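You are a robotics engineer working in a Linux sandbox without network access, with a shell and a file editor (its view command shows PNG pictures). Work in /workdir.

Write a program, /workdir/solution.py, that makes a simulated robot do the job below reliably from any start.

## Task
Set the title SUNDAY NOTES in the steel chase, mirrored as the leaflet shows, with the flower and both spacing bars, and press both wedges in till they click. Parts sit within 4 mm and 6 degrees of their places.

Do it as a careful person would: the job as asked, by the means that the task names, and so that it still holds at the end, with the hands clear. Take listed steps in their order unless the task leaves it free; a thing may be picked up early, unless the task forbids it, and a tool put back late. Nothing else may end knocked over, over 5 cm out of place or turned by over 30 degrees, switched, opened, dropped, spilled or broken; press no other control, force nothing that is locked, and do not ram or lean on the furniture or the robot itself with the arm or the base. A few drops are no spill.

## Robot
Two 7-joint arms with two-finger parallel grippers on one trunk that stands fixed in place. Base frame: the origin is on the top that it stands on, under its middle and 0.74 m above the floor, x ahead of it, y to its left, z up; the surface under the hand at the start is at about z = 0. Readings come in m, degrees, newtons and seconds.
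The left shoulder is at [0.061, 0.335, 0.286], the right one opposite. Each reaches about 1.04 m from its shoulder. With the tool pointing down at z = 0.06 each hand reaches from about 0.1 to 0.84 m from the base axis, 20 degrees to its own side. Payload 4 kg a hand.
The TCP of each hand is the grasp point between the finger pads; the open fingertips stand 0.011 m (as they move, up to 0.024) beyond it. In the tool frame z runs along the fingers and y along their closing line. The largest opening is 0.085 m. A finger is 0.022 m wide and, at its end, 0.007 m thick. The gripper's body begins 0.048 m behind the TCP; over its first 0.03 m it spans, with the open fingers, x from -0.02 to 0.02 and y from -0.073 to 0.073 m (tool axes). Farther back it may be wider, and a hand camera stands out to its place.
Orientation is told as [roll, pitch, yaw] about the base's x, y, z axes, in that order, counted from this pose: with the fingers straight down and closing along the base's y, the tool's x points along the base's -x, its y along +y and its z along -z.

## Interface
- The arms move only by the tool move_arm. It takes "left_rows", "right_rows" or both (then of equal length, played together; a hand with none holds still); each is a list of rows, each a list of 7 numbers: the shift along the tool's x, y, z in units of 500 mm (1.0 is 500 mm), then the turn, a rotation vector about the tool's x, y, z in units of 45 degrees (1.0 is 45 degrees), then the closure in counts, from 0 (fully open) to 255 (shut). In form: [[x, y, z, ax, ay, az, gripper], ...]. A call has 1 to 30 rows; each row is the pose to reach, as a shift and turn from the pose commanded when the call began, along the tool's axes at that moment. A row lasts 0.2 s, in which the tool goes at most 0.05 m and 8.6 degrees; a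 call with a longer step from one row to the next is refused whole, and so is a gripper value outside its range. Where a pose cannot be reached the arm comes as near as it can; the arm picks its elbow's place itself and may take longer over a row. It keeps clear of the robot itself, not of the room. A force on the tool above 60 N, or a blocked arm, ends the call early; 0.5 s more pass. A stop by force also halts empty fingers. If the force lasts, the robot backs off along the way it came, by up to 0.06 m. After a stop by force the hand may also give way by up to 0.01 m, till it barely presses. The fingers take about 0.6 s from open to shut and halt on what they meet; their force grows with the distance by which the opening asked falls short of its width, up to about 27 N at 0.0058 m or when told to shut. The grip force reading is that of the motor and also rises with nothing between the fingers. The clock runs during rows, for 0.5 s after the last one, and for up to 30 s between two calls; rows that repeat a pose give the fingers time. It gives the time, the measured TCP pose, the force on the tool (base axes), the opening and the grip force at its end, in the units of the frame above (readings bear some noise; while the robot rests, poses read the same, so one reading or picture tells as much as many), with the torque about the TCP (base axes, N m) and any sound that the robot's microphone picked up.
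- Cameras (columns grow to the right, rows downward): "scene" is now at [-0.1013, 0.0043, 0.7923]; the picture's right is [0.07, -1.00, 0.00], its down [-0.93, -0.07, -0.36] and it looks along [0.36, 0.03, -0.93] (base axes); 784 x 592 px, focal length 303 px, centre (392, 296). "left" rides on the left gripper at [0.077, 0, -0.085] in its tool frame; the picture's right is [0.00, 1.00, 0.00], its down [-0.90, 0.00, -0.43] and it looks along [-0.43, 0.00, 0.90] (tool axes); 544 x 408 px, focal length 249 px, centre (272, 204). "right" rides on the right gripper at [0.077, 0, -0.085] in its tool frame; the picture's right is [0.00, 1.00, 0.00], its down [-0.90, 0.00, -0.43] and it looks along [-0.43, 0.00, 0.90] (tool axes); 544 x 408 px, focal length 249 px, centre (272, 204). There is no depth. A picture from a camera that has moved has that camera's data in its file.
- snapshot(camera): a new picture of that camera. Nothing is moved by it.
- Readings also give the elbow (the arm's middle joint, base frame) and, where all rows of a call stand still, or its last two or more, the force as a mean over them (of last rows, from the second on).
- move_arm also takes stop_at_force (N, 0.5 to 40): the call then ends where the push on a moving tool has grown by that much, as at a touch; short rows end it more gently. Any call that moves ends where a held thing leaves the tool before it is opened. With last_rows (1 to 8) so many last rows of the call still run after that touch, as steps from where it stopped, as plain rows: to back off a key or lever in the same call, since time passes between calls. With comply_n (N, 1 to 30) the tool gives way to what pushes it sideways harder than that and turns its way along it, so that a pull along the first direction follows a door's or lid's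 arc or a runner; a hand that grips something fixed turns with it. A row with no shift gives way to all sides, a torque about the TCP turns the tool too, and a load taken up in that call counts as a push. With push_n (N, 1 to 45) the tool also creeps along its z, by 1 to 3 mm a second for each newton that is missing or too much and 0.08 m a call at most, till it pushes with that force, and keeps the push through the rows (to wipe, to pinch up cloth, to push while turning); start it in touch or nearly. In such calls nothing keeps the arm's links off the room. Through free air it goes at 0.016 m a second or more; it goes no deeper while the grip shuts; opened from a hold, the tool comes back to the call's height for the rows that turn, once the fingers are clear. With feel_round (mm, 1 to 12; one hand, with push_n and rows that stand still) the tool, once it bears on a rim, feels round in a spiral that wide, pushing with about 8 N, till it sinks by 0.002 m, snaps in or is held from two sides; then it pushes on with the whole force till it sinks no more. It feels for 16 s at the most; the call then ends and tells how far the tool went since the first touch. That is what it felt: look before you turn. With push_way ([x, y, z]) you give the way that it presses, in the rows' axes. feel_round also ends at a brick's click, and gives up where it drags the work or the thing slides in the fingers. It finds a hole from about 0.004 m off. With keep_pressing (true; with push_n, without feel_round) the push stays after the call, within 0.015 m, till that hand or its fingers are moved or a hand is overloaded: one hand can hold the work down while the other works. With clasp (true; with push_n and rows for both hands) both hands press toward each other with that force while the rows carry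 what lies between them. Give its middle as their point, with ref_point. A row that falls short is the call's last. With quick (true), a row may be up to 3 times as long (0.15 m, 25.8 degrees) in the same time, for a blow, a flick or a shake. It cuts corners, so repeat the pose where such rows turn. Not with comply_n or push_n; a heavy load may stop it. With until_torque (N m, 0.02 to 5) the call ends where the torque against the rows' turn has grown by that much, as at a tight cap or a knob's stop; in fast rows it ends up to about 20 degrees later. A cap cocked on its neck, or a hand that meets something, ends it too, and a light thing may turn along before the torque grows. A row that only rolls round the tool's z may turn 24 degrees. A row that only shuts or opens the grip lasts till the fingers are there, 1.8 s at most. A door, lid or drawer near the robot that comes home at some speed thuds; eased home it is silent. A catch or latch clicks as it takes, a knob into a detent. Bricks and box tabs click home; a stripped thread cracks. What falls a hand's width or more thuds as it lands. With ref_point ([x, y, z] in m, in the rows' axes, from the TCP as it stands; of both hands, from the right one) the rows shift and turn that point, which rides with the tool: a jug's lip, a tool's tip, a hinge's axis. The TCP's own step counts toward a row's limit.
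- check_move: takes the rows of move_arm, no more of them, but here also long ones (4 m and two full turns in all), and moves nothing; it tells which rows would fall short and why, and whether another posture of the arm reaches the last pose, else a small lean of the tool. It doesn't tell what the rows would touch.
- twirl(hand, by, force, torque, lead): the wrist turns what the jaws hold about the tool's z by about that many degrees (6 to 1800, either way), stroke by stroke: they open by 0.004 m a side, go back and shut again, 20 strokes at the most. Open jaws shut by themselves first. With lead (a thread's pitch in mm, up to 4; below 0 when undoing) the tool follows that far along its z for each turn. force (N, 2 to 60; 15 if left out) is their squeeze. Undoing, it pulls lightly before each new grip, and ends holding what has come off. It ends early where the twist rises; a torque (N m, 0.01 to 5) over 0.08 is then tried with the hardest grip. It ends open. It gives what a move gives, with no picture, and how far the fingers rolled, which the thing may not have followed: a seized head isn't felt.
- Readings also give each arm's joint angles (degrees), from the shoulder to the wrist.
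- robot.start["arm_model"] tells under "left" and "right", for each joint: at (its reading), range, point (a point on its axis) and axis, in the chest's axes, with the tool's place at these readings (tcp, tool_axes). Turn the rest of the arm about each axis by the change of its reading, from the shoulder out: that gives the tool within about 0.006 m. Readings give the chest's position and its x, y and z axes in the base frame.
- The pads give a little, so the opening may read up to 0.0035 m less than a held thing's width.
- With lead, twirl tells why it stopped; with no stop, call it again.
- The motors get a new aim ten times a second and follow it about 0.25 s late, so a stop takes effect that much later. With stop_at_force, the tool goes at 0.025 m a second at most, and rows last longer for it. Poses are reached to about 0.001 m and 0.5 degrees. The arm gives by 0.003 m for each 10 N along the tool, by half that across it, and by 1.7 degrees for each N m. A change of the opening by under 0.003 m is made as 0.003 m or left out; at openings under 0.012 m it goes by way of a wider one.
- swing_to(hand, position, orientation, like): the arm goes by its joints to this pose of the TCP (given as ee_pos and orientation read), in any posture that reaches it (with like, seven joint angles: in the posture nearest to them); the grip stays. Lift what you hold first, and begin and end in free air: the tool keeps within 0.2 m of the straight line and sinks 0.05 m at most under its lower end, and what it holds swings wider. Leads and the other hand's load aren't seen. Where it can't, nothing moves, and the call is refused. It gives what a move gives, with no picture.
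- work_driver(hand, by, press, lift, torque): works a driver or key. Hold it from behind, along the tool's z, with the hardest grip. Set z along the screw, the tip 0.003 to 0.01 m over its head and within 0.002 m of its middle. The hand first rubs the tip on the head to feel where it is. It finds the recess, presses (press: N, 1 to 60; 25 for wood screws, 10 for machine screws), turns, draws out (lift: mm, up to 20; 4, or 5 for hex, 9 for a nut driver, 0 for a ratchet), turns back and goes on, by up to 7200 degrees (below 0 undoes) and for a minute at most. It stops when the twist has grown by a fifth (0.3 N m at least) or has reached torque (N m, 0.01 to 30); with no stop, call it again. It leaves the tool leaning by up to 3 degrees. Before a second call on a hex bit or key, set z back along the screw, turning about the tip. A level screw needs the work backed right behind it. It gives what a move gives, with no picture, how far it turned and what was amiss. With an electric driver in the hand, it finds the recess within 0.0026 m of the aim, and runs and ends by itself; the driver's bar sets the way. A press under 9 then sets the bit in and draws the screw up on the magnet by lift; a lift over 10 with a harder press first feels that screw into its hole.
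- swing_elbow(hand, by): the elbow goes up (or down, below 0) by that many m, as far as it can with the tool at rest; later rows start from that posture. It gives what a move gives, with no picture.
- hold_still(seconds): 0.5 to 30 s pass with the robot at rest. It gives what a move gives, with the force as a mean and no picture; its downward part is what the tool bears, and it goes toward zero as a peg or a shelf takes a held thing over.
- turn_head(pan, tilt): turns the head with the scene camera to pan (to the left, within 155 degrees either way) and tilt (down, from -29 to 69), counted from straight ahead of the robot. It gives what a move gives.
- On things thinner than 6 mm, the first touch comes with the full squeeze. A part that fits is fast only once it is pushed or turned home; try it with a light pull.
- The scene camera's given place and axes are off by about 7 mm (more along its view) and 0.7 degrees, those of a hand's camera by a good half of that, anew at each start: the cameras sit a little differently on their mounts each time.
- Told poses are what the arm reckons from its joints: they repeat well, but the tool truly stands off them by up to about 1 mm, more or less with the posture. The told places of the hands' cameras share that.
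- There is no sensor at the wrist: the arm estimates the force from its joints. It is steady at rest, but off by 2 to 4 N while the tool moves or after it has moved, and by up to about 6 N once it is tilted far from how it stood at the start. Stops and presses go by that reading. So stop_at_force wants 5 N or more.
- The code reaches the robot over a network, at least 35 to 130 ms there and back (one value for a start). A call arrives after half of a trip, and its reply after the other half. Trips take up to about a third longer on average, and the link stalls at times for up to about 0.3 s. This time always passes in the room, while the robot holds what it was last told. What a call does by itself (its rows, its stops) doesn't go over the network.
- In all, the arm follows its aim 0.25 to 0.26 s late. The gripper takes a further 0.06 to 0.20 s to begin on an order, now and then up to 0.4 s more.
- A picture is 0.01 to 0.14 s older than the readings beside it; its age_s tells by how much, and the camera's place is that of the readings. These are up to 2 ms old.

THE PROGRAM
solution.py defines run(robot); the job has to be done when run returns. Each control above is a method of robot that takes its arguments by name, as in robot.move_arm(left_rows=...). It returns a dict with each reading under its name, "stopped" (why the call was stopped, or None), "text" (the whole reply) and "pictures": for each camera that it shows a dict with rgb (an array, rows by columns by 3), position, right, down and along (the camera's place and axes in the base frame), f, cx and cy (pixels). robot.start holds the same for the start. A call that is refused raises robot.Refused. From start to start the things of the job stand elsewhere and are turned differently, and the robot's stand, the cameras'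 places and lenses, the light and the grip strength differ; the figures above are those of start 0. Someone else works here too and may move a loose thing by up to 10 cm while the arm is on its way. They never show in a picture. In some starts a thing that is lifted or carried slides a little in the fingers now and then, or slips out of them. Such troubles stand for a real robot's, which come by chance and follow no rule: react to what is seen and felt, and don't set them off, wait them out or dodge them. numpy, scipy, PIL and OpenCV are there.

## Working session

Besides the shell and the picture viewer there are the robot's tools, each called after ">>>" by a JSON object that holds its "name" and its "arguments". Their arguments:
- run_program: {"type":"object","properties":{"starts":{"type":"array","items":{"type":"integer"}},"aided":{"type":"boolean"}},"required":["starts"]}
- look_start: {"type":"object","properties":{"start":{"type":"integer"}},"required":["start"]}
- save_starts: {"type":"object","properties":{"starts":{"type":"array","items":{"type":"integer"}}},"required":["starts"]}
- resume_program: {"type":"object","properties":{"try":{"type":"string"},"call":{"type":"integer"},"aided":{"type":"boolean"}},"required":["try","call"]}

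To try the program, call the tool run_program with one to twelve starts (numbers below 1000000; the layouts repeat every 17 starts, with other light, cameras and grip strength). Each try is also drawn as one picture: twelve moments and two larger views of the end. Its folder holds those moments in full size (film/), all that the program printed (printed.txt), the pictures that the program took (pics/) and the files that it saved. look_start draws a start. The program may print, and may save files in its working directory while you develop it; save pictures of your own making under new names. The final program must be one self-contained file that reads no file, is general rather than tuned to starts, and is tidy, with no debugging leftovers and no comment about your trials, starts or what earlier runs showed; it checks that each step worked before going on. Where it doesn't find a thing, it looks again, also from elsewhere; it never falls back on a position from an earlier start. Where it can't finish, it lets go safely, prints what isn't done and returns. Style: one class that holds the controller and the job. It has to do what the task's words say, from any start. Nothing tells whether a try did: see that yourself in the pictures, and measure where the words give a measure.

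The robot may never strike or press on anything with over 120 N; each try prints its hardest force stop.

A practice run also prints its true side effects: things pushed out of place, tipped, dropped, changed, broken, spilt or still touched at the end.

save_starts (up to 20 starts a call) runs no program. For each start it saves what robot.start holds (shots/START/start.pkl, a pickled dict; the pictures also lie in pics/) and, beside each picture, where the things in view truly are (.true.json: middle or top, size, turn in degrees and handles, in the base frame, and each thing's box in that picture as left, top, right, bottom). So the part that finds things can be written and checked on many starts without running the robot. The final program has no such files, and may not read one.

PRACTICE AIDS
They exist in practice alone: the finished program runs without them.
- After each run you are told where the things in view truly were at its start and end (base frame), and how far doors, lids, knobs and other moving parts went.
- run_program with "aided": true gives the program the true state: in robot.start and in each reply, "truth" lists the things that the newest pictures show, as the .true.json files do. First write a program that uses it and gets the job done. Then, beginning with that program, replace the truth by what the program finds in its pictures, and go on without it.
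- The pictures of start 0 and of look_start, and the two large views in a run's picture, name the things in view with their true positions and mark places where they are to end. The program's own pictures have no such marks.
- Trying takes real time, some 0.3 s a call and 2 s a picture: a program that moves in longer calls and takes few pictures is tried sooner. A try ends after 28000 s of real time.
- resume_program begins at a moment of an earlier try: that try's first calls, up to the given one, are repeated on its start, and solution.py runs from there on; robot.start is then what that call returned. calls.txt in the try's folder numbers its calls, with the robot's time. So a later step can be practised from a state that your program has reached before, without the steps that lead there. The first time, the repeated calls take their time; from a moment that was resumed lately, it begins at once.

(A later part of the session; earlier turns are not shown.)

```bash
cd /workdir && cat src/f_see.py src/g_hands.py
```

```text
    # ------------------------------------------------------------ looking

    def view(self, camera, picture=None):
        """A new picture, with the camera's true place, what of the robot hides it, and colours against the table's."""
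        if picture is None:
            self.call('snapshot', camera=camera)
            picture = self.state['pictures'][camera]
        view = make_view(picture)
        view.camera = camera
        self.lenses[camera] = {'f': view.f, 'centre': view.centre, 'size': view.size}
        if camera == 'scene':
            view.cover = [*self.trunk_boxes()[:-1], *self.arm_boxes('left'), *self.arm_boxes('right')]
        else:
            view.tool = view.pose @ inv(CAMERA_MOUNT)
            self.camera_offsets[camera].append(self.tool(camera)[:3, 3] - view.tool[:3, 3])
            view.tool[:3, 3] += np.mean(self.camera_offsets[camera], 0)
            if camera not in self.mounts:
                self.mounts[camera] = camera_mount(view)[0]
            view.pose = view.tool @ self.mounts[camera]
            opening = self.load[camera].width if self.load[camera] else self.state[camera + '_grip_width']
            view.cover = [*self.trunk_boxes(), *gripper_boxes(view.tool, opening)]
        if camera not in self.colours:
            if self.chase is None:
                self.colours[camera] = table_colour(view, grid(np.arange(0, 0.55, 0.015), np.arange(-0.3, 0.3, 0.015), [0]))
            else:
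                self.colours[camera] = table_colour(view, self.table_points(0.015), self.room_boxes())
        view.logs, view.tones = view.logs - self.colours[camera], {}
        return view

    def table_points(self, spacing):
        return mapped(self.chase, grid(*[np.arange(low + spacing, high, spacing) for low, high in zip(*TABLE)], [0]))

    def scan(self, picture=None):
        """Finds the chase and the leaflet with the head's camera, which turns to either side if need be."""
        ahead, tilt = self.robot.start['head pan, tilt']
        for pan in (ahead, ahead + 30, ahead - 30):
            if abs(self.state['head pan, tilt'][0] - pan) > 1:
                self.call('turn_head', pan=pan, tilt=tilt)
            self.overview, picture = self.view('scene', picture), None
            chase = find_chase(self.overview)
            if chase is not None:
                leaflet, share = find_leaflet(self.overview, chase)
                self.chase = self.scene_chase = chase
                self.leaflet = leaflet if share > 0.3 or self.leaflet is None else self.leaflet
                return True
        return False

    def sight_chase(self, hand):
        """Looks at the whole chase with a hand, whose own errors then go into its idea of where the chase is."""
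        for distances in ((0.22, 0.26, 0.3), (0.28, 0.34), (0.2,)):
            view = self.look_at('chase', self.chase @ shift(z=RIM / 2), distances, [hand])
            found = view and find_chase(view)
            if found is not None and near(found, self.chase, 0.06, 10):
                self.chase = self.chases[hand] = self.fit_chase(view, found, 0.004)
                return view
        return None

    def fit_chase(self, view, pose, lengthwise, boxes=()):
        """The chase's pose in a view, near a given one; `lengthwise` tells how far it may stray along x."""
        sigma = np.array([lengthwise, 0.002, 0.0003, 0.002, 0.002, 0.02])
        pose, share = fit_edges([view], chase_edges, pose, sigma, (3, 3, 2, 2), [*self.part_boxes(), *boxes])
        if share < 0.3:
            raise RuntimeError('the chase does not show where it should')
        return frame(at=pose[:3, 3]) @ turn('z', yaw_of(pose))

    def notice(self, view):
        """Brings the list of loose parts up to date with a picture."""
        boxes = self.room_boxes()
        seated, old = self.seated_parts(), list(self.parts)
        found = [new for new in find_parts(view, self.chase, boxes, seated)
                 if not any(new.kind == part.kind and apart(new.pose, part.pose)[0] < 0.01 for part in seated)]
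        for new in sorted(found, key=lambda part: not part.sure):
            alike = [part for part in (old if new.sure else self.parts) if colour_of(part.kind) == colour_of(new.kind)]
            twin = min(alike, key=lambda part: distance_to(part, new), default=None)
            if twin is None or distance_to(twin, new) > (0.004 if new.sure and twin.sure
                                                        and twin.quality < ALL_ROUND else 0.022):
                self.parts.append(Record(**vars(new), looks=0, fails=0))
                continue
            old = [part for part in old if part is not twin]
            if twin.sure and 'merit' in vars(new) and (twin.kind, abs(twin.pose[2, 2]) > 0.7) in (('wedge', 1), ('bar', 0)):
                same = judged(view, twin.kind, twin.pose, boxes)
                new = same if same.fits and same.merit > new.merit - 0.35 else new
            if (new.sure, 1.25 * new.quality) >= (twin.sure, twin.quality):
                vars(twin).update(vars(new))
        for part in old:
            poses = [shift(*step) @ part.pose for step in grid(*[(-0.012, 0.012)] * 2, [0])]
            if min(in_sight(view, part.kind, pose, boxes) for pose in poses) < 0.9:
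                continue
            if view.f / norm(view.pose[:3, 3] - part.pose[:3, 3]) > LEAST_SCALE:
                same = judged(view, part.kind, part.pose, [*boxes, *boxes_of(seated), *self.rim_boxes()])
                if same.fits and part.kind != 'block':
                    part.pose, part.sure = same.pose, True
                else:
                    self.forget(part)
            elif part.sure and in_sight(view, part.kind, part.pose, [*boxes, *boxes_of([*found, *seated])]) > 0.9:
                self.forget(part)

    def knows(self, part):
        return any(part is known for known in self.parts)

    def forget(self, part):
        self.parts = [known for known in self.parts if known is not part]

    def look_at(self, kind, pose, distances=(0.17, 0.22), hands=HANDS):
        """Brings a hand's camera over a thing, as straight above it as may be. Returns the view, or None."""
        yaw, lean, slant, distance = grid(np.arange(0, 360, 30), (0, 15, -15, 30, -30, 45, 60), (8, 22, 33), distances).T
        sight = distance[:, None] * np.c_[-np.sin(np.radians(slant)), 0 * slant, np.cos(np.radians(slant))]
        tools = frame(at=pose[:3, 3]) @ turn('z', yaw) @ FINGERS_DOWN @ turn('y', lean) \
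            @ frame(at=-CAMERA_MOUNT[:3, 3] - sight)
        costs = ((lean - slant) / 25) ** 2 + np.abs(lean) / 60 + 8 * distance + slant / 60
        choices = []
        for hand in hands:
            clear = self.hand_gap(hand, tools, shape_of(FULL_OPENING)) > 0.012
            fine = (index for index in np.argsort(costs) if clear[index] and len(self.free_postures(hand, tools[index]))
                    and self.would_show(hand, tools[index], kind, pose))
            choices += [(costs[index] + self.toil(hand, tools[index]), hand, index) for index in islice(fine, 30)]
        for _, hand, index in sorted(choices)[:10]:
            self.opening[hand] = FULL_OPENING
            if self.travel(hand, tools[index]):
                return self.view(hand)
        return None

    def would_show(self, hand, tool, kind, pose):
        view = Record(pose=tool @ CAMERA_MOUNT, **self.lenses[hand], cover=gripper_boxes(tool, FULL_OPENING))
        boxes = [*self.trunk_boxes(), *self.room_boxes()]
        return all(in_sight(view, kind, shift(*step) @ pose, boxes) > 0.9 for step in grid(*[(-0.008, 0.008)] * 2, [0]))

    def examine(self, part):
        """Takes a close look at a part, and more from other sides if it may not simply stand on the table."""
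        part.looks += 1
        distances = ((0.17, 0.22), (0.2, 0.26), (0.15,))[part.looks % 3 - 1]
        view = self.look_at(part.kind, part.pose, distances) or self.look_at('block', part.pose)
        if view:
            self.notice(view)
            if self.knows(part) and (self.suspect(part) if part.sure else part.looks > 1):
                self.puzzle_out(part, view)

    def in_the_way(self, part):
        return gap(corners_of(part.kind, part.pose), 0, [(self.chase, (*OUTSIDE, 1), 0)]) < 0.008

    def suspect(self, part):
        """Whether one view is too little to go by for a part."""
        return part.quality < ALL_ROUND and (part.fails or self.in_the_way(part) or not face_up(part))

    def puzzle_out(self, part, view):
        """Finds a part's pose from views all round it, however it leans and whatever it lies on."""
        hand, views, pivot = view.camera, [view], shift(*part.pose[:3, 3])
        start = inv(pivot) @ self.aim[hand]
        for azimuth in turn('z', yaw_of(start) + np.array([0, 120, 240])):
            for tool in pivot @ azimuth @ turn('x', [20, 12]) @ inv(azimuth) @ start:
                if self.would_show(hand, tool, 'block', part.pose) and self.sweep_to(hand, tool):
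                    views.append(self.view(hand))
                    break
        known = [*self.seated_parts(), *(each for each in self.parts if each.sure and each is not part)]
        charts = [make_chart(view, self.chase, self.room_boxes(), known) for view in views]
        if len(charts) > 1:
            kind, pose = tumbled(charts, part.kind if part.kind in RESTING_SIDES else 'block', part.pose[:3, 3],
                                 [*boxes_of(known), *self.rim_boxes()])
            if pose is not None:
                vars(part).update(kind=kind, pose=pose, sure=True, quality=ALL_ROUND)

    def survey(self):
        """Looks over the table with the head, both arms being out of the way."""
        for hand in HANDS:
            self.park(hand)
        view = self.view('scene')
        view.pose = self.chase @ inv(self.scene_chase) @ view.pose
        self.notice(view)
        return view

    def comb(self):
        """Looks over the whole table with the hands' cameras, one place at a time, the least seen first."""
        places = mapped(self.chase, grid(np.arange(-0.6, 0.61, 0.15), np.arange(-0.28, 0.36, 0.12), [0.01]))
        while len(places):
            hidden = ~visible(self.overview, places, self.room_boxes())
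            place = places[(norm(places - self.chase[:3, 3], axis=1) - 0.3 * hidden).argmin()]
            view = self.look_at('block', shift(*place), (0.26, 0.3))
            left = norm(places - place, axis=1) > 0.01
            if view:
                self.notice(view)
                left &= np.array([in_sight(view, 'bar', shift(*spot)) < 1 for spot in places])
                yield
            places = places[left]

    # ------------------------------------------------------------ choosing grasps

    def toil(self, hand, tool):
        """How much work it is to bring the tool to a pose; infinite where the arm cannot get there."""
        joints = self.free_postures(hand, tool)
        work = effort(self.joints(hand), joints) / 2 + strain(self.arms[hand], joints)
        return work.min(initial=np.inf) + 0.4 * (other(hand) in self.busy)

    def holds(self, part, pose, grasps):
        """The grasps with which a hand can take a part that lies at a pose, the best first."""
        pose = grounded(part.kind, pose)
        poses = twins(part.kind, pose) if pose[2, 2] > 0.7 else [pose]
        choices = []
        for pose, grasp, hand in product(poses, grasps, HANDS):
            tool = pose @ grasp.pose
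            toil = self.toil(hand, tool)
            if toil == np.inf or not len(self.free_postures(hand, tool @ HOVER)):
                continue
            way = np.array([tool, tool @ shift(z=-0.015), tool @ HOVER])
            spare = next((spare for spare in (0.016, 0.008)
                          if self.hand_gap(hand, way, shape_of(grasp.width + spare), part).min() > 0.0002), None)
            standoff = spare and next((step for step in STANDOFFS if len(self.free_postures(hand, tool @ step))
                                       and self.hand_gap(hand, tool @ step, shape_of(0.05)) > 0.008), None)
            if standoff is not None:
                tries = sum(hand == used and near(tool, aim, 0.015, 20) for used, aim in self.tried)
                choices.append(Record(hand=hand, pose=pose, grasp=grasp, opening=grasp.width + spare, standoff=standoff,
                                      load=Record(kind=part.kind, width=grasp.width, pose=squared(inv(grasp.pose))),
                                      cost=grasp.cost + toil + (spare < 0.01) + tries ** 2))
        return sorted(choices, key=lambda hold: hold.cost)

    def can_put(self, hand, part, width, tools):
        return all(len(self.free_postures(hand, tool)) for tool in (tools[0], tools[-1])) \
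            and self.hand_gap(hand, np.array(tools), shape_of(width + 0.004), part).min() > 0

    def setting_holds(self, part, pose):
        """The holds with which a part can go straight into the next slot of its kind."""
        kind, slot = next((entry for entry in SLOTS[self.seated:] if entry[0] == part.kind), SLOTS[0])
        way = self.chase @ slot @ way_in(kind)[[0, -1]]
        choices = [hold for hold in self.holds(part, pose, setting_grasps(kind, slot)) if hold.hand in self.chases
                   and self.can_put(hold.hand, part, hold.grasp.width, way @ hold.grasp.pose)]
        for hold in choices:
            hold.targets, hold.purpose = [way @ hold.grasp.pose], 'set'
            hold.cost += self.toil(hold.hand, hold.targets[0][0]) / 2
        return sorted(choices, key=lambda hold: hold.cost)

    def shifting_holds(self, part, pose, roll, wanted=lambda pose: True):
        """The holds with which a part can be moved, or rolled by a quarter turn, to wanted poses on free spots."""
        spots = self.free_spots(part.kind, part)
        grasps = (rolling_grasps if roll else moving_grasps)(part.kind, pose)
        for hold in self.holds(part, pose, grasps)[:24]:
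            hold.rest, hold.purpose = hold.grasp.box @ turn('y', -90 * roll), 'roll' if roll else 'move'
            places = self.places_for(hold.hand, hold.load, hold.rest, hold.pose @ hold.grasp.pose, spots, part)
            hold.spots = list(islice((place for place in places if not near(place, pose, 0.04, 25) and wanted(place)), 3))
            hold.targets = [[shift(z=0.025) @ tool, tool] for tool in (spot @ hold.grasp.pose for spot in hold.spots)]
            if hold.spots:
                yield hold

    def turning_holds(self, part, pose, wanted=lambda pose: True):
        """The holds with which a part that is not face up gets a quarter turn; a bar is tipped over where it lies."""
        if part.kind != 'bar':
            yield from self.shifting_holds(part, pose, True, wanted)
            return
        for hold in self.holds(part, pose, tipping_grasps(pose)):
            hold.targets, hold.purpose = [frame(at=[(0, 0, 0.025), (0, 0, 0.01)]) @ hold.pose @ hold.grasp.tipped], 'tip'
            if self.can_put(hold.hand, part, hold.grasp.width + 0.004, hold.targets[0]):
                yield hold

    def free_spots(self, kind, skip=None):
        """Poses on the table or on a board with room for a part and a hand around them, and how awkward each is."""
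        size = HALF_SIZES[kind] * (1, 1, 0) if kind == 'bar' else np.array([0.017, 0.017, 0])
        choices = grid(np.arange(-0.42, 0.43, 0.035), np.arange(-0.245, 0.18, 0.035), [0], np.arange(0, 360, 30))
        spots = self.chase @ frame(at=choices[:, :3]) @ turn('z', choices[:, 3])
        points = mapped(spots, grid(np.linspace(-1, 1, 5), (-1, 0, 1), [0]) * (size + (0.012, 0.012, 0)))
        blue = sample(tone(self.overview, 'blue'), project(self.overview, points))
        table, board = (np.abs(blue) < 0.13).mean(1), ((blue > 0.2) & (blue < 0.6)).mean(1)
        spots[:, 2, 3] += BOARD * (board > table)
        boxes = [*self.part_boxes(skip), *self.rim_boxes(), (self.chase, (*POCKET, RIM), 0)]
        tall = gap(points, 0, [*self.trunk_boxes(), *self.room_boxes()])
        room = np.minimum(gap(points, 0, boxes), tall - 0.05)
        reach = np.array([norm(spots[:, :2, 3] - arm.points[1, :2], axis=1) for arm in self.arms.values()])
        awkward = np.maximum(0, np.abs(reach - 0.47) - 0.1)
        costs = norm(choices[:, :2], axis=1) + 4 * awkward.min(0) + awkward.max(0) - 4 * np.minimum(room, 0.04) \
            - 2 * np.minimum(tall, 0.15) + 0.05 * board
        fine = visible(self.overview, points).all(1) & (np.minimum(table, board) < 0.1) & (room > 0.012)
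        return Record(poses=spots[fine], costs=costs[fine])

    def places_for(self, hand, load, rest, start, spots, skip=None):
        """Poses on free spots, with the part's frame `rest` level, at which a hand can leave its load."""
        poses = spots.poses @ shift(z=np.abs(rest[:3, 2]) @ HALF_SIZES[load.kind]) @ inv(rest)
        tools = poses @ inv(load.pose)
        wrists = norm(tools[:, :3, 3] - WRIST_LENGTH * tools[:, :3, 2] - self.arms[hand].points[1], axis=1)
        distances, angles = apart(start, tools)
        costs = spots.costs + distances / 3 + angles / 600 + 3 * np.maximum(0, np.abs(wrists - 0.52) - 0.12)
        fine = (poses[index] for index in np.argsort(costs)[:300] if self.can_put(
            hand, skip, load.width + 0.012, [shift(z=0.025) @ tools[index], tools[index] @ HOVER, tools[index]]))
        return islice(fine, 30)

    def leads_on(self, part, hold, joints):
        """Whether a tool path leads from a grasp, made in a given posture, to one of the hold's targets."""
        tool, shape = hold.pose @ hold.grasp.pose, shape_of(0, hold.load)
        return any(any(self.routes(hold.hand, joints, [tool, *target], shape, part)) for target in hold.targets)

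    def handy(self, part, pose):
        """Whether a part that lay at a pose could be set, or else rolled, from there without lifting it high."""
        if pose[2, 2] > 0.7 and part.kind == 'block':
            return True
        holds = self.setting_holds(part, pose) if pose[2, 2] > 0.7 else self.turning_holds(part, pose)
        for hold in islice(holds, 3):
            joints = self.free_postures(hold.hand, hold.pose @ hold.grasp.pose)
            if self.leads_on(part, hold, joints[strain(self.arms[hold.hand], joints).argmin()]):
                return True
        return False

    # ------------------------------------------------------------ taking and putting down

    def approach(self, part, holds, low):
        """Brings a hand near a part for the first of some holds to which there is a way, and returns that hold.

        If the part is to stay low, the arm takes a posture from which it can carry it along a tool path.
        """
        for hold in islice(holds, 8):
            tool, self.opening[hold.hand] = hold.pose @ hold.grasp.pose, hold.opening
            suits = partial(self.leads_on, part, hold) if low else None
            if self.travel(hold.hand, tool @ hold.standoff, [tool @ HOVER, tool], suits):
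                self.tried.append((hold.hand, tool))
                return hold
        return None

    def take(self, part, hold):
        """Measures a part in two pictures, grips it and lifts it. Tells if it lay as planned for."""
        hand, kind, grasp = hold.hand, part.kind, hold.grasp
        views, before = [self.view(hand)], part.pose
        self.notice(views[0])
        pose = min(twins(kind, part.pose), key=lambda twin: apart(hold.pose, twin)[1])
        if part.kind != kind or not self.knows(part) or apart(hold.pose, pose)[1] > 15:
            return False
        boxes = [*self.part_boxes(part), *self.rim_boxes()]
        starts = grid(*[(0, -0.003, 0.003)] * 2, [0]) if part.pose is before else [(0, 0, 0)]
        pose = fit_part(views, kind, pose, looseness(pose, 0.002, 0.05), boxes, starts)[0]
        self.go(hand, [levelled(kind, pose) @ grasp.pose @ HOVER])
        views.append(self.view(hand))
        pose = fit_part(views, kind, pose, looseness(pose, 0.004, 0.15), boxes)[0]
        pose, share = fit_part(views, kind, levelled(kind, pose), looseness(pose, 0.004, 1e-4), boxes)
        part.sure, part.quality = False, 0
        if share < 0.5:
            part.fails, part.looks = part.fails + 1, 0
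            return False
        part.pose = pose = grounded(kind, pose, -0.001)
        tool = pose @ grasp.pose
        self.go(hand, [tool @ shift(z=-0.03)])
        self.go(hand, [tool], step=0.005, stop_at_force=12)
        self.set_opening(hand, 0)
        self.load[hand] = Record(kind=kind, width=grasp.width, pose=squared(inv(self.tool(hand)) @ pose))
        self.forget(part)
        if kind == 'block' and 0.016 < self.state[hand + '_grip_width'] < 0.034:
            self.load[hand].width = self.state[hand + '_grip_width']
        if kind == 'bar' and abs(abs(self.state[hand + '_grip_width'] - grasp.width) - 0.004) < 0.001:
            part = self.let_go(hand, 0.012)
            part.pose, part.sure = max(part.pose @ turn('x', [90, -90]), key=lambda pose: pose[2, 2]), True
            return False
        self.check_grip(hand)
        self.go(hand, [shift(z=0.015) @ self.aim[hand]], step=0.008)
        self.check_grip(hand)
        return True

    def holding(self, hand):
        return -0.0055 < self.state[hand + '_grip_width'] - self.load[hand].width < 0.0045

    def check_grip(self, hand):
        if not self.holding(hand):
            raise RuntimeError(f'the {self.load[hand].kind} is not in the {hand} hand')

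    def let_go(self, hand, spare):
        """Opens the fingers and draws them back. The part counts as a loose one that lies where it was left."""
        load, self.load[hand] = self.load[hand], None
        part = loose(load.kind, self.tool(hand) @ load.pose)
        self.parts.append(part)
        self.set_opening(hand, load.width + spare)
        self.move(hand, [self.aim[hand] @ shift(z=-0.02)], step=0.01)
        return part

    def tip_over(self, hand, tool):
        """Stands a bar on one of its lower edges, leaning so far that it falls flat once the fingers are gone."""
        if not self.travel(hand, shift(z=0.025) @ tool, [shift(z=0.01) @ tool]):
            raise RuntimeError('no way to tip the bar over')
        self.check_grip(hand)
        self.move(hand, [shift(z=-0.001) @ tool], step=0.002, stop_at_force=6)
        part = self.let_go(hand, 0.005)
        part.pose = resting('bar', turn('z', yaw_of(part.pose)), part.pose[:3, 3])
        self.move(hand, [shift(z=0.04) @ self.aim[hand]])

    def put_aside(self, hand, rest, planned=()):
        """Puts the load down with its frame `rest` level, at one of some planned poses or else on any free spot."""
        load = self.load[hand]
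        poses = [*planned, *islice(self.places_for(hand, load, rest, self.aim[hand], self.free_spots(load.kind)), 8)]
        for go_to, pose in product((self.sweep_to, self.swing_over), poses):
            tool = pose @ inv(load.pose)
            if self.can_put(hand, None, load.width + 0.012, [tool]) and go_to(hand, shift(z=0.025) @ tool, [tool]):
                self.check_grip(hand)
                self.move(hand, [shift(z=0.008) @ tool], step=0.005, stop_at_force=12)
                self.move(hand, [shift(z=-0.001) @ tool], step=0.002, stop_at_force=8)
                self.check_grip(hand)
                if self.tool(hand)[2, 3] - tool[2, 3] > 0.012:
                    self.parts.append(loose('block', pose))
                    raise RuntimeError(f'something lies under the {load.kind}')
                part = self.let_go(hand, 0.016)
                part.pose, part.sure = pose, load.kind != 'block'
                return
        raise RuntimeError(f'no room to put the {load.kind} down')
```

```bash
cd /workdir && cat src/h_job.py src/z_run.py; cat dev/trace.py dev/drops.py dev/sum.sh dev/story.sh
```

```text
    # ------------------------------------------------------------ setting

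    def seated_parts(self):
        return [Record(kind=kind, pose=self.chase @ slot) for kind, slot in SLOTS[:self.seated]]

    def measure_load(self, hand, view):
        """Finds how the part lies in the fingers now."""
        load = self.load[hand]
        pose, grip = view.tool @ load.pose, shift(*(inv(load.pose) @ shift(z=0.018))[:3, 3])
        if load.kind == 'bar':
            sigma, starts = np.array([0.0005, 0.0007, 0.0003, 0.005, 0.02, 0.005]), [(0, 0, 0)]
        else:
            sigma = np.array([0.003, 0.0007, 0.001, 0.01, 0.1, 0.01])
            starts = grid((0, -0.003, 0.003), [0], (0, -0.004)) @ pose[:3, :3].T
        pose, share = fit_part([view], load.kind, pose, sigma, (), starts, grip)
        flipped = pose @ turn('x', 180)
        if load.kind == 'wedge' and fit_part([view], 'wedge', flipped, sigma, (), starts)[1] > share + 0.1:
            load.pose = inv(view.tool) @ flipped
            raise RuntimeError('the wedge is upside down')
        if share < 0.45:
            raise RuntimeError(f'the {load.kind} has shifted in the hand')
        load.pose = inv(view.tool) @ pose

    def guide(self, hand, poses, slack=0.003):
        """Moves the load gently through some poses; it may meet something only that near to one of them."""
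        for tool in poses @ inv(self.load[hand].pose):
            stopped = self.move(hand, [tool], step=0.003, stop_at_force=15)
            self.check_grip(hand)
            if stopped and apart(tool, self.tool(hand))[0] > slack:
                raise RuntimeError(stopped)

    def feel(self, hand, seat, goal):
        """Moves the load towards a pose in a slot's frame till it meets something, and returns its pose there."""
        load = self.load[hand]
        stopped = self.move(hand, [seat @ goal @ inv(load.pose)], step=0.001, stop_at_force=8)
        pose = inv(seat) @ self.tool(hand) @ load.pose
        self.check_grip(hand)
        if not (stopped or apart(pose, goal)[0] > 0.0015) or apart(pose, goal)[0] > 0.007:
            raise RuntimeError(f'the {load.kind} does not touch where it should')
        return pose

    def lay_bar(self, hand, seat):
        """Lines a bar up against the letters, lowers its free end, feels for the rim with it and lowers the other."""
        self.guide(hand, seat @ np.array([slanted(-4, -8, 26, 26), slanted(-4, -8, 16, 16), slanted(-4, -2, 16, 16)]))
        touch = self.feel(hand, seat, slanted(-4, 3.5, 16, 16) @ turn('z', 0.5))
        if touch[2, 3] > 0.018:
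            raise RuntimeError('the bar rests on something')
        seat = seat @ shift(y=touch[1, 3] - 0.0006) @ turn('z', yaw_of(touch))
        self.guide(hand, seat @ np.array([slanted(-4, 0, 16, 16), slanted(-4, 0, 16, 0), slanted(-2, 0, 15, 0)]))
        touch = self.feel(hand, seat, slanted(5, 0, 15, 0))
        self.guide(hand, seat @ shift(x=touch[0, 3] - 0.0005) @ way_in('bar')[-1:])

    def set_part(self, hand):
        """Carries the load into the next slot, and checks that it sits there."""
        kind, slot = SLOTS[self.seated]
        load, way = self.load[hand], way_in(kind)
        tools = self.chase @ slot @ way @ inv(load.pose)
        if not self.travel(hand, tools[0], tools[-1:]):
            raise RuntimeError(f'no way to the slot of the {kind}')
        self.check_grip(hand)
        view = self.view(hand)
        self.measure_load(hand, view)
        self.chase = self.fit_chase(view, self.chases[hand], 0.0002, [(view.tool @ load.pose, HALF_SIZES[kind], 0.001)])
        seat = self.chase @ slot
        if kind == 'bar':
            self.lay_bar(hand, seat)
        else:
            self.guide(hand, seat @ way[1:], 0.009 if kind == 'wedge' else 0.003)
        part = self.let_go(hand, 0.005)
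        if kind == 'wedge':
            return self.drive_in(hand, part)
        self.move(hand, [shift(z=0.025) @ self.aim[hand]])
        if not self.sits(self.view(hand), self.seated):
            raise RuntimeError(f'the {kind} does not sit in its place')
        return self.count_in(part)

    def drive_in(self, hand, wedge):
        """Presses the wedge that stands in the next slot, harder each time, till it has clicked."""
        for force in (20, 28, 36):
            self.press(hand, self.chase @ SLOTS[self.seated][1] @ shift(z=HALF_SIZES['wedge'][2]), force)
            if self.clicked:
                self.move(hand, [shift(z=0.025) @ self.aim[hand]])
                return self.count_in(wedge)
        raise RuntimeError('the wedge does not click')

    def count_in(self, part):
        """Notes that a part sits in the next slot. A full row is to be inspected before its bar goes in."""
        self.forget(part)
        self.seated, self.detours, self.clicked = self.seated + 1, 0, False
        self.in_doubt |= self.seated < len(SLOTS) and SLOTS[self.seated][0] == 'bar'

    def press(self, hand, spot, force):
        """Presses straight down on a spot with the lowest edge of the shut fingers, and lifts them again."""
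        rot = self.aim[hand][:3, :3]
        tool = frame(rot, spot[:3, 3]) @ shift(0.009 * np.clip(rot[2, 0] / 0.08, -1, 1), 0, -tip_reach(0.012))
        self.go(hand, [shift(z=0.015) @ tool])
        self.set_opening(hand, 0)
        self.move(hand, [shift(z=-0.002) @ tool], step=0.002, stop_at_force=8)
        self.call('move_arm', **self.rows(hand, [self.aim[hand]] * 6), push_n=force, push_way=(-rot[2]).tolist())
        self.call('move_arm', **self.rows(hand, between(self.aim[hand], shift(z=0.035) @ self.aim[hand], 7)))
        self.aim[hand] = self.tool(hand)

    def sits(self, view, index):
        """Whether a view shows a part in its slot. A block may stand a little out of its row: the bar lines it up."""
        kind, seat = SLOTS[index][0], self.chase @ SLOTS[index][1]
        others = [part for place, part in enumerate(self.seated_parts()) if place != index]
        boxes = [*boxes_of(others), *self.rim_boxes()]
        if kind not in OUTLINES:
            inset = HALF_SIZES[kind] - (0.003, 0.003, 0)
            top = mapped(seat, inset * grid(*[np.linspace(-1, 1, 20)] * 2, [1]))
            coloured = sample(tone(view, colour_of(kind)), project(view, top[visible(view, top, boxes)])) > 0.5
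            return coloured.sum() > 0.9 * len(coloured)
        starts = [(0, 0, 0), -0.004 * seat[:3, 1]]
        pose, share = fit_part([view], kind, seat, looseness(seat, 0.002, 0.03), boxes, starts)
        out = np.clip(offset(seat, pose)[1], -0.0025, 0)
        return share > 0.45 and near(seat @ shift(y=out), pose, 0.0035, 5) and sign_match(view, kind, pose) > 0.5

    def inspect(self):
        """Looks over the chase. Parts that do not show in their places are set anew, unless they are shut in."""
        self.in_doubt, self.astray = False, [index for index in range(self.seated) if SLOTS[index][0] != 'wedge']
        for distances in ((0.18, 0.22), (0.15,), (0.25,)):
            view = self.astray and self.look_at('bar', self.chase @ shift(z=RIM), distances, list(self.chases))
            if view:
                self.chase = self.fit_chase(view, self.chase, 0.002)
                self.astray = [index for index in self.astray if not self.sits(view, index)]
                for kind, slot in SLOTS[self.seated:self.seated + 1]:
                    if kind == 'wedge' and self.sits(view, self.seated):
                        self.parts.append(Record(**{**vars(loose(kind, self.chase @ slot)), 'sure': True}))
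        open_row = [index for index in self.astray if all(kind in OUTLINES for kind, _ in SLOTS[index + 1:self.seated])]
        if open_row:
            self.parts += [loose(part.kind, part.pose) for part in self.seated_parts()[open_row[0]:]]
            self.seated, self.astray = open_row[0], []

    # ------------------------------------------------------------ the job

    def choose(self, kind):
        """A loose part of a kind, or a block that lies so that its sign does not show."""
        for _ in chain([None], self.searches()):
            while True:
                sure = [part for part in self.parts if part.sure and part.kind == kind]
                vague = [part for part in self.parts if not part.sure and part.looks < 3
                         and colour_of(part.kind) == colour_of(kind)]
                sure.sort(key=lambda part: (part.fails, not face_up(part), apart(self.chase, part.pose)[0]))
                if sure and not (sure[0].fails and vague):
                    return sure[0]
                if not vague:
                    break
                here = next((self.aim[hand] for hand in self.busy), self.chase)
                self.examine(min(vague, key=lambda part: (part.looks, part.kind != kind, apart(here, part.pose)[0])))
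            for part in self.parts:
                if part.sure and part.kind == 'block' and kind in OUTLINES:
                    return part
        self.mishaps += MOST_MISHAPS // 2
        raise RuntimeError(f'the {kind} is nowhere to be seen')

    def searches(self):
        yield self.survey()
        yield from self.comb()

    def options(self, part, due):
        """Lists of holds for a part, the best first, each with whether the part is to stay low on its way.

        A part that is due is set, and one that is not face up is rolled; else it goes to a handier spot first.
        """
        verdicts = {}

        def handy(pose):
            key = tuple(np.round(pose[:3], 3).ravel() + 0.0)
            if key not in verdicts:
                verdicts[key] = self.handy(part, pose)
            return verdicts[key]

        def onward():
            if face_up(part):
                return self.setting_holds(part, part.pose) if due else []
            return self.turning_holds(part, part.pose, handy)

        yield onward(), True
        if self.detours < 2 or not due:
            yield self.shifting_holds(part, part.pose, False, handy), True
        yield onward(), False
        yield self.shifting_holds(part, part.pose, False, handy), False
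        if not face_up(part):
            yield self.turning_holds(part, part.pose), False
        yield self.shifting_holds(part, part.pose, False), False

    def advance(self):
        """Does the next thing that has to be done: clears the chase, or brings the next part nearer to its slot."""
        kind, slot = SLOTS[self.seated]
        strays = [part for part in self.parts if self.in_the_way(part) and (part.sure or part.looks < 3)]
        if self.in_doubt and not strays:
            return self.inspect()
        part = min(strays, key=lambda stray: (stray.fails, stray.kind == kind)) if strays else self.choose(kind)
        if not part.sure or (self.suspect(part) and part.looks < 2):
            return self.examine(part)
        placed = part.kind == kind and any(near(self.chase @ slot, twin, 0.003, 4) for twin in twins(kind, part.pose))
        if placed and kind != 'wedge':
            return self.count_in(part)
        for holds, low in self.options(part, part.kind == kind and len(strays) < 2):
            hold = self.approach(part, holds, low)
            if hold:
                break
        else:
            vars(part).update(vars(loose(part.kind, part.pose)), fails=part.fails + 1)
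            raise RuntimeError(f'no hand can take the {part.kind}')
        if placed and hold.purpose == 'set':
            return self.drive_in(hold.hand, part)
        if not self.take(part, hold):
            return None
        if hold.purpose == 'set':
            return self.set_part(hold.hand)
        if hold.purpose == 'tip':
            return self.tip_over(hold.hand, part.pose @ hold.grasp.tipped)
        self.detours += not strays and hold.purpose == 'move'
        return self.put_aside(hold.hand, hold.rest, hold.spots)

    def recover(self):
        """After a mishap: gets the hand clear and empty, and notes where a lost part may lie."""
        for hand in self.busy:
            load = self.load[hand]
            self.in_doubt |= bool(norm((self.aim[hand] - self.chase)[:2, 3]) < 0.15)
            if load and not self.holding(hand):
                pose = resting(load.kind, np.eye(4), (self.aim[hand] @ load.pose)[:3, 3])
                self.parts.append(loose(load.kind, pose))
                self.load[hand] = None
                self.set_opening(hand, max(load.width, self.state[hand + '_grip_width']) + 0.008)
            self.move(hand, [raised(self.aim[hand], self.shape(hand))], step=0.015)
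            if self.load[hand]:
                up = (self.aim[hand] @ load.pose @ QUARTER_TURNS)[:, 2, 2]
                self.put_aside(hand, QUARTER_TURNS[up.argmax()])

    def get_bearings(self):
        """Finds the chase and the leaflet, calibrates the cameras and looks over the table."""
        pictures = self.robot.start['pictures']
        if not self.scan(pictures['scene']):
            for hand in HANDS:
                self.move(hand, [shift(-0.1, -0.1 * self.arms[hand].side, 0.05) @ self.aim[hand]], stop_at_force=15)
                self.resting[hand] = self.joints(hand)
            if not self.scan():
                raise RuntimeError('the chase is nowhere to be seen')
        for hand in HANDS:
            self.view(hand, pictures[hand])
        for hand in HANDS:
            self.park(hand)
        self.scan()
        hands = sorted(HANDS, key=lambda hand: -self.toil(hand, self.chase @ shift(z=0.1) @ FINGERS_DOWN))
        views = [view for view in map(self.sight_chase, hands) if view]
        if not views:
            raise RuntimeError('neither hand finds the chase')
        correction = self.chase @ inv(self.scene_chase)
        self.leaflet, self.overview.pose = correction @ self.leaflet, correction @ self.overview.pose
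        for view in (self.overview, *views):
            self.notice(view)

    def attempt(self, step, *arguments):
        """Runs a step and tells if it went well."""
        try:
            step(*arguments)
            return True
        except (RuntimeError, self.robot.Refused) as trouble:
            print('Trouble:', trouble)
            self.mishaps += 1
            return False

    def wind_up(self, hand):
        """Leaves an arm empty and clear of the work."""
        if self.load[hand]:
            self.move(hand, [shift(z=-self.aim[hand][2, 3]) @ self.aim[hand]], step=0.005, stop_at_force=8)
            self.let_go(hand, 0.016)
        if self.chase is not None and not self.attempt(self.park, hand):
            self.move(hand, [raised(self.aim[hand], self.shape(hand), 0.12)], stop_at_force=15)

    def work(self):
        if self.attempt(self.get_bearings):
            for _ in range(MOST_STEPS):
                if self.seated < len(SLOTS) and self.mishaps < MOST_MISHAPS and not self.attempt(self.advance):
                    while not self.attempt(self.recover) and self.mishaps < MOST_MISHAPS:
                        continue
            if not any(self.load.values()):
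                self.attempt(self.inspect)
        for hand in sorted(HANDS, key=lambda hand: not self.load[hand]):
            self.attempt(self.wind_up, hand)
        undone = [NAMES.get(kind, kind) for index, (kind, _) in enumerate(SLOTS)
                  if index >= self.seated or index in self.astray]
        print('Not set: ' + ', '.join(undone) if undone else 'The title is set, and both wedges have clicked.')


def run(robot):
    Typesetter(robot).work()
import pickle, time, traceback, os
np.set_printoptions(suppress=True,linewidth=200,precision=1)
TN={'letter %s block'%k.lower():k for k in WIDTHS}; TN.update({'flower block':'*','spacing bar':'bar','locking wedge':'wedge'})
LOG=open('trace.txt','w')
def log(*a): print(*a,file=LOG,flush=True)
LAST=[0]
def fit_part(*a,_f=fit_part,**k):
    LAST[0]=_f(*a,**k); return LAST[0]
class Dev(Typesetter):
    n=0; views=[]; clicks=0
    def t(self): return '%4.0f'%self.state['time_s']
    def call(self,name,**k):
        r=super().call(name,**k)
        extra={key:v for key,v in self.state.items() if 'hear' in key}
        if 'push_n' in k: h=[x for x in HANDS if x+'_rows' in k][0]; log(self.t(),'   push',k.get('push_n'),'z %.1f'%(1e3*self.state[h+'_ee_pos'][2]),np.array(self.state[h+'_force']))
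        if r or extra: log(self.t(),'   !',name,(r or '')[:70],extra or '')
        self.clicks+='snap' in str(extra)
        for key in extra: del self.state[key]
        return r
    def view(self,camera,picture=None):
        v=super().view(camera,picture)
        if picture is None: self.n+=1; picture=self.state['pictures'][camera]
        v.n=self.n
        pickle.dump(dict(pic=picture,pose=v.pose,tool=getattr(v,'tool',None),cover=v.cover,colour=self.colours[camera],chase=self.chase,leaflet=self.leaflet,seated=self.seated,parts=self.parts,load=self.load,camera=camera),open('v%03d.pkl'%self.n,'wb'))
        return v
    def rel(self,pose): return (inv(self.chase)@pose)[:3,3]*1e3
    def notice(self,view):
        super().notice(view); log(self.t(),'  v%d:'%view.n,' '.join(p.kind+('' if p.sure else '?') for p in self.parts))
    def examine(self,part):
        log(self.t(),'examine',part.kind,self.rel(part.pose),part.looks); super().examine(part)
    def puzzle_out(self,part,view):
        n=self.n; a=(part.kind,part.pose.copy()); c=time.process_time(); super().puzzle_out(part,view); tr=self.truth(view.camera,part)
        pickle.dump(dict(views=list(range(n,self.n+1)),kind=a[0],pose=a[1],known=[p for p in self.parts if p.sure and p is not part],truth=tr),open('p%03d.pkl'%n,'wb'))
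        log(self.t(),'  PUZZLE v%d-%d'%(n,self.n),a[0],'->',part.kind,part.quality==ALL_ROUND,self.rel(part.pose),np.round(part.pose[2,:3],2).tolist(),'tilt %.0f'%np.degrees(np.arccos(part.pose[2,2].clip(-1,1))),tr and ('true',TN[tr['name']],self.rel(shift(*tr['centre'])),round(tr['tilt'])),'cpu %.0f'%(time.process_time()-c))
    def truth(self,camera,part):
        t=[x for x in self.state.get('truth') or [] if x['name'] in TN and colour_of(TN[x['name']])==colour_of(part.kind)]
        return min(t,key=lambda x:norm(x['centre']-part.pose[:3,3]),default=None)
    def swing(self,hand,stops):
        t=self.state['time_s']; super().swing(hand,stops); log(self.t(),'  swing','LOADED' if self.load[hand] else '',hand,'%.0f s'%(self.state['time_s']-t))
    def take(self,part,hold):
        g=hold.pose@hold.grasp.pose
        log(self.t(),'take',part.kind,hold.hand,self.rel(part.pose),hold.purpose.upper(),'lean %.0f cost %.1f'%(np.degrees(np.arccos(min(1,-g[2,2]))),hold.cost))
        r=super().take(part,hold)
        log(self.t(),'  taken',r,'v%d'%self.n,part.pose[:3,3]*1e3,'tilt %.1f'%np.degrees(np.arccos(min(1,np.abs(part.pose[2,:3]).max()))),'width %.1f'%(1e3*self.state[hold.hand+'_grip_width'])); return r
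    def put_aside(self,hand,*a):
        super().put_aside(hand,*a); log(self.t(),'  put aside',self.rel(self.parts[-1].pose))
    def measure_load(self,hand,view):
        a=self.load[hand].pose; super().measure_load(hand,view); o=offset(a,self.load[hand].pose); log(self.t(),'  v%d load moved'%view.n,o[:3]*1e3,np.degrees(o[3:]))
    def fit_chase(self,view,pose,*b):
        r=super().fit_chase(view,pose,*b); o=offset(pose,r); log(self.t(),'  v%d chase'%view.n,o[:3]*1e3,'%.2f'%np.degrees(o[5])); return r
    def move(self,hand,corners,*a,**k):
        r=super().move(hand,corners,*a,**k); l=self.load[hand]
        if r and 'short' in r: log('     short:',offset(corners[-1],self.tool(hand))[:3]*1e3,self.joints(hand),np.array(self.state[hand+'_force']),[(k,str(v)[:150]) for k,v in self.state.items() if k not in self.robot.start and not any(w in k for w in ('taken','allow','mean','stopped in'))])
        if l and k.get('stop_at_force')==15 and l.kind in ('bar','wedge'):
            o=offset(self.chase@SLOTS[self.seated][1],self.tool(hand)@l.pose); log(self.t(),'    at',o[:3]*1e3,np.degrees(o[3:]),'force',np.array(self.state[hand+'_force'])@self.chase[:3,:3])
        return r
    def let_go(self,hand,spare):
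        f=np.array(self.state[hand+'_force']); p=super().let_go(hand,spare); o=offset(self.chase@SLOTS[self.seated][1],p.pose)
        if norm(o[:3])<0.02: log(self.t(),'  let go',o[:3]*1e3,np.degrees(o[3:]),'force',f@self.chase[:3,:3])
        return p
    def inspect(self):
        self.quiet=[]; n=self.seated; super().inspect(); q=np.array(self.quiet or [[0]*4]); self.quiet=None
        log(self.t(),'inspect v%d'%self.n,n,'->',self.seated,self.astray,'worst mm %.1f yaw %.1f'%tuple(q[:,:2].max(0)),'share %.2f match %.2f'%tuple(q[:,2:].min(0)))
    def feel(self,hand,seat,goal):
        r=super().feel(hand,seat,goal); log(self.t(),'    felt',r[:3,3]*1e3,'%.2f'%yaw_of(r),'force',np.array(self.state[hand+'_force'])@self.chase[:3,:3]); return r
    quiet=None
    def sits(self,view,index):
        kind,slot=SLOTS[index]; r=super().sits(view,index); p,s=LAST[0]
        if kind not in OUTLINES:
            if self.quiet is None or (kind=='bar' and not r): log(self.t(),'  v%d sits'%view.n,kind,r)
            return r
        if self.quiet is not None: o=offset(self.chase@slot,p); self.quiet.append((1e3*norm(o[:3]),abs(np.degrees(o[5])),s,sign_match(view,kind,p))); return r
        o=offset(self.chase@slot,p); log(self.t(),'  v%d sits'%view.n,kind,r,o[:3]*1e3,np.degrees(o[3:]),round(s,2),'%.2f'%sign_match(view,kind,p) if kind in OUTLINES else ''); return r
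    def attempt(self,step,*a):
        def s(*a):
            try: step(*a)
            except (RuntimeError,self.robot.Refused):
                log(self.t(),'TROUBLE',traceback.format_exc().splitlines()[-1][:90],[l.split()[-1] for l in traceback.format_exc().splitlines() if l.startswith('  File')][1:]); raise
        return super().attempt(s,*a)
DEV=Dev
def run(robot):
    d=DEV(robot)
    try: d.work()
    except Exception: log(traceback.format_exc()); print(traceback.format_exc()[-600:])
    T=robot.snapshot(camera='scene').get('truth') or []; E=[]
    for k,s in SLOTS[:d.seated]:
        P=d.chase@s; c=[t for t in T if TN.get(t['name'])==k]
        if c:
            t=min(c,key=lambda t:norm(t['centre']-P[:3,3])); sym=180 if k in REVERSIBLE else 360
            E.append((1e3*norm(t['centre']-P[:3,3]),abs((t['yaw']-yaw_of(P)+sym/2)%sym-sym/2),t['tilt']))
    print('truth of',len(E),'worst mm/yaw/tilt',np.max(E,0) if E else '','clicks',d.clicks)
    print('seated',d.seated,'time',d.t(),'pictures',d.n,'cpu %.0f'%time.process_time())
# lets parts fall on purpose, near the chase
RATE,ONLY=0.5,None
class Dropper(Dev):
    doom=None; drops=0; dropped=None
    def take(self,part,hold):
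        self.doom=None; r=super().take(part,hold)
        if self.dropped is None: self.dropped=[]; self.rng=np.random.default_rng(int(1e4*self.robot.start['pictures']['scene']['rgb'].mean()))
        rate=RATE*(1.8 if part.kind in ('bar','wedge') else 0.8)
        if r and hold.purpose=='set' and self.dropped.count(self.seated)<1 and self.rng.random()<rate and (ONLY is None or self.seated in ONLY):
            self.doom=self.rng.uniform(0.012,0.075) if self.rng.random()<0.85 else 0.004
        return r
    def call(self,name,**k):
        h=next((x for x in HANDS if x+'_rows' in k and self.load[x]),None)
        if name=='move_arm' and h and self.doom and self.seated<16:
            rows=np.array(k[h+'_rows']); P=self.aim[h]@nudge(rows[:,:6]*([0.5]*3+[np.pi/4]*3))@self.load[h].pose
            d=norm((P-self.chase@SLOTS[self.seated][1])[:,:2,3],axis=1); hit=np.flatnonzero(d<self.doom)
            if len(hit):
                i=hit[0]; rows=rows[:i+2].tolist(); self.doom=None; self.dropped.append(self.seated); self.mishaps-=1
                self.opening[h]=self.load[h].width+0.012; c=int(255*(1-self.opening[h]/FULL_OPENING))
                rows=[[*r[:6],c if j>=i else 255] for j,r in enumerate(rows)]; rows+=[rows[-1]]
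                super().call(name,**{h+'_rows':rows}); t=self.robot.snapshot(camera=h).get('truth') or []
                t=[x for x in t if TN.get(x['name'])==self.load[h].kind]; t=min(t,key=lambda x:norm(x['centre']-P[i,:3,3]),default=None)
                log(self.t(),'DROP',self.load[h].kind,'from',self.rel(P[i]),'to',t and (self.rel(shift(*t['centre'])),'tilt %.0f'%t['tilt']))
                return 'dropped'
        return super().call(name,**k)
    def attempt(self,step,*a):
        global print
        p=print; print=lambda *a,**k: None if 'dropped' in str(a) else __import__('builtins').print(*a,**k)
        return super().attempt(step,*a)
DEV=Dropper
MOST_STEPS=130
#!/bin/bash
# compact story of a run: dev/sum.sh runs/NNN_startS [all]
for r in "$@"; do echo "== $r"; grep -E 'TROUBLE|short:|LOADED|taken False|False \[|Error|!' $r/trace.txt | grep -v "heard': 'snap" | sed 's/RuntimeError: //; s/; the comm.*\[/ [/; s/stopped in row [0-9]* //' | cut -c1-${W:-170} | head -${N:-12}; done
#!/bin/bash
# what came of each drop
for r in "$@"; do echo "== $r"; awk '/DROP/{d=1} d&&/DROP|TROUBLE|PUZZLE| take |taken False|inspect|Error/{if($0!~/dropped/)print} d&&/sits .* True|snap/{d=0}' $r/trace.txt | sed 's/RuntimeError: //; s/; the comm.*\[/ [/; s/  */ /g; s/array//g; s/ cost.*//; s/worst mm.*//' | cut -c1-${W:-130} | head -${N:-60}; done
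```

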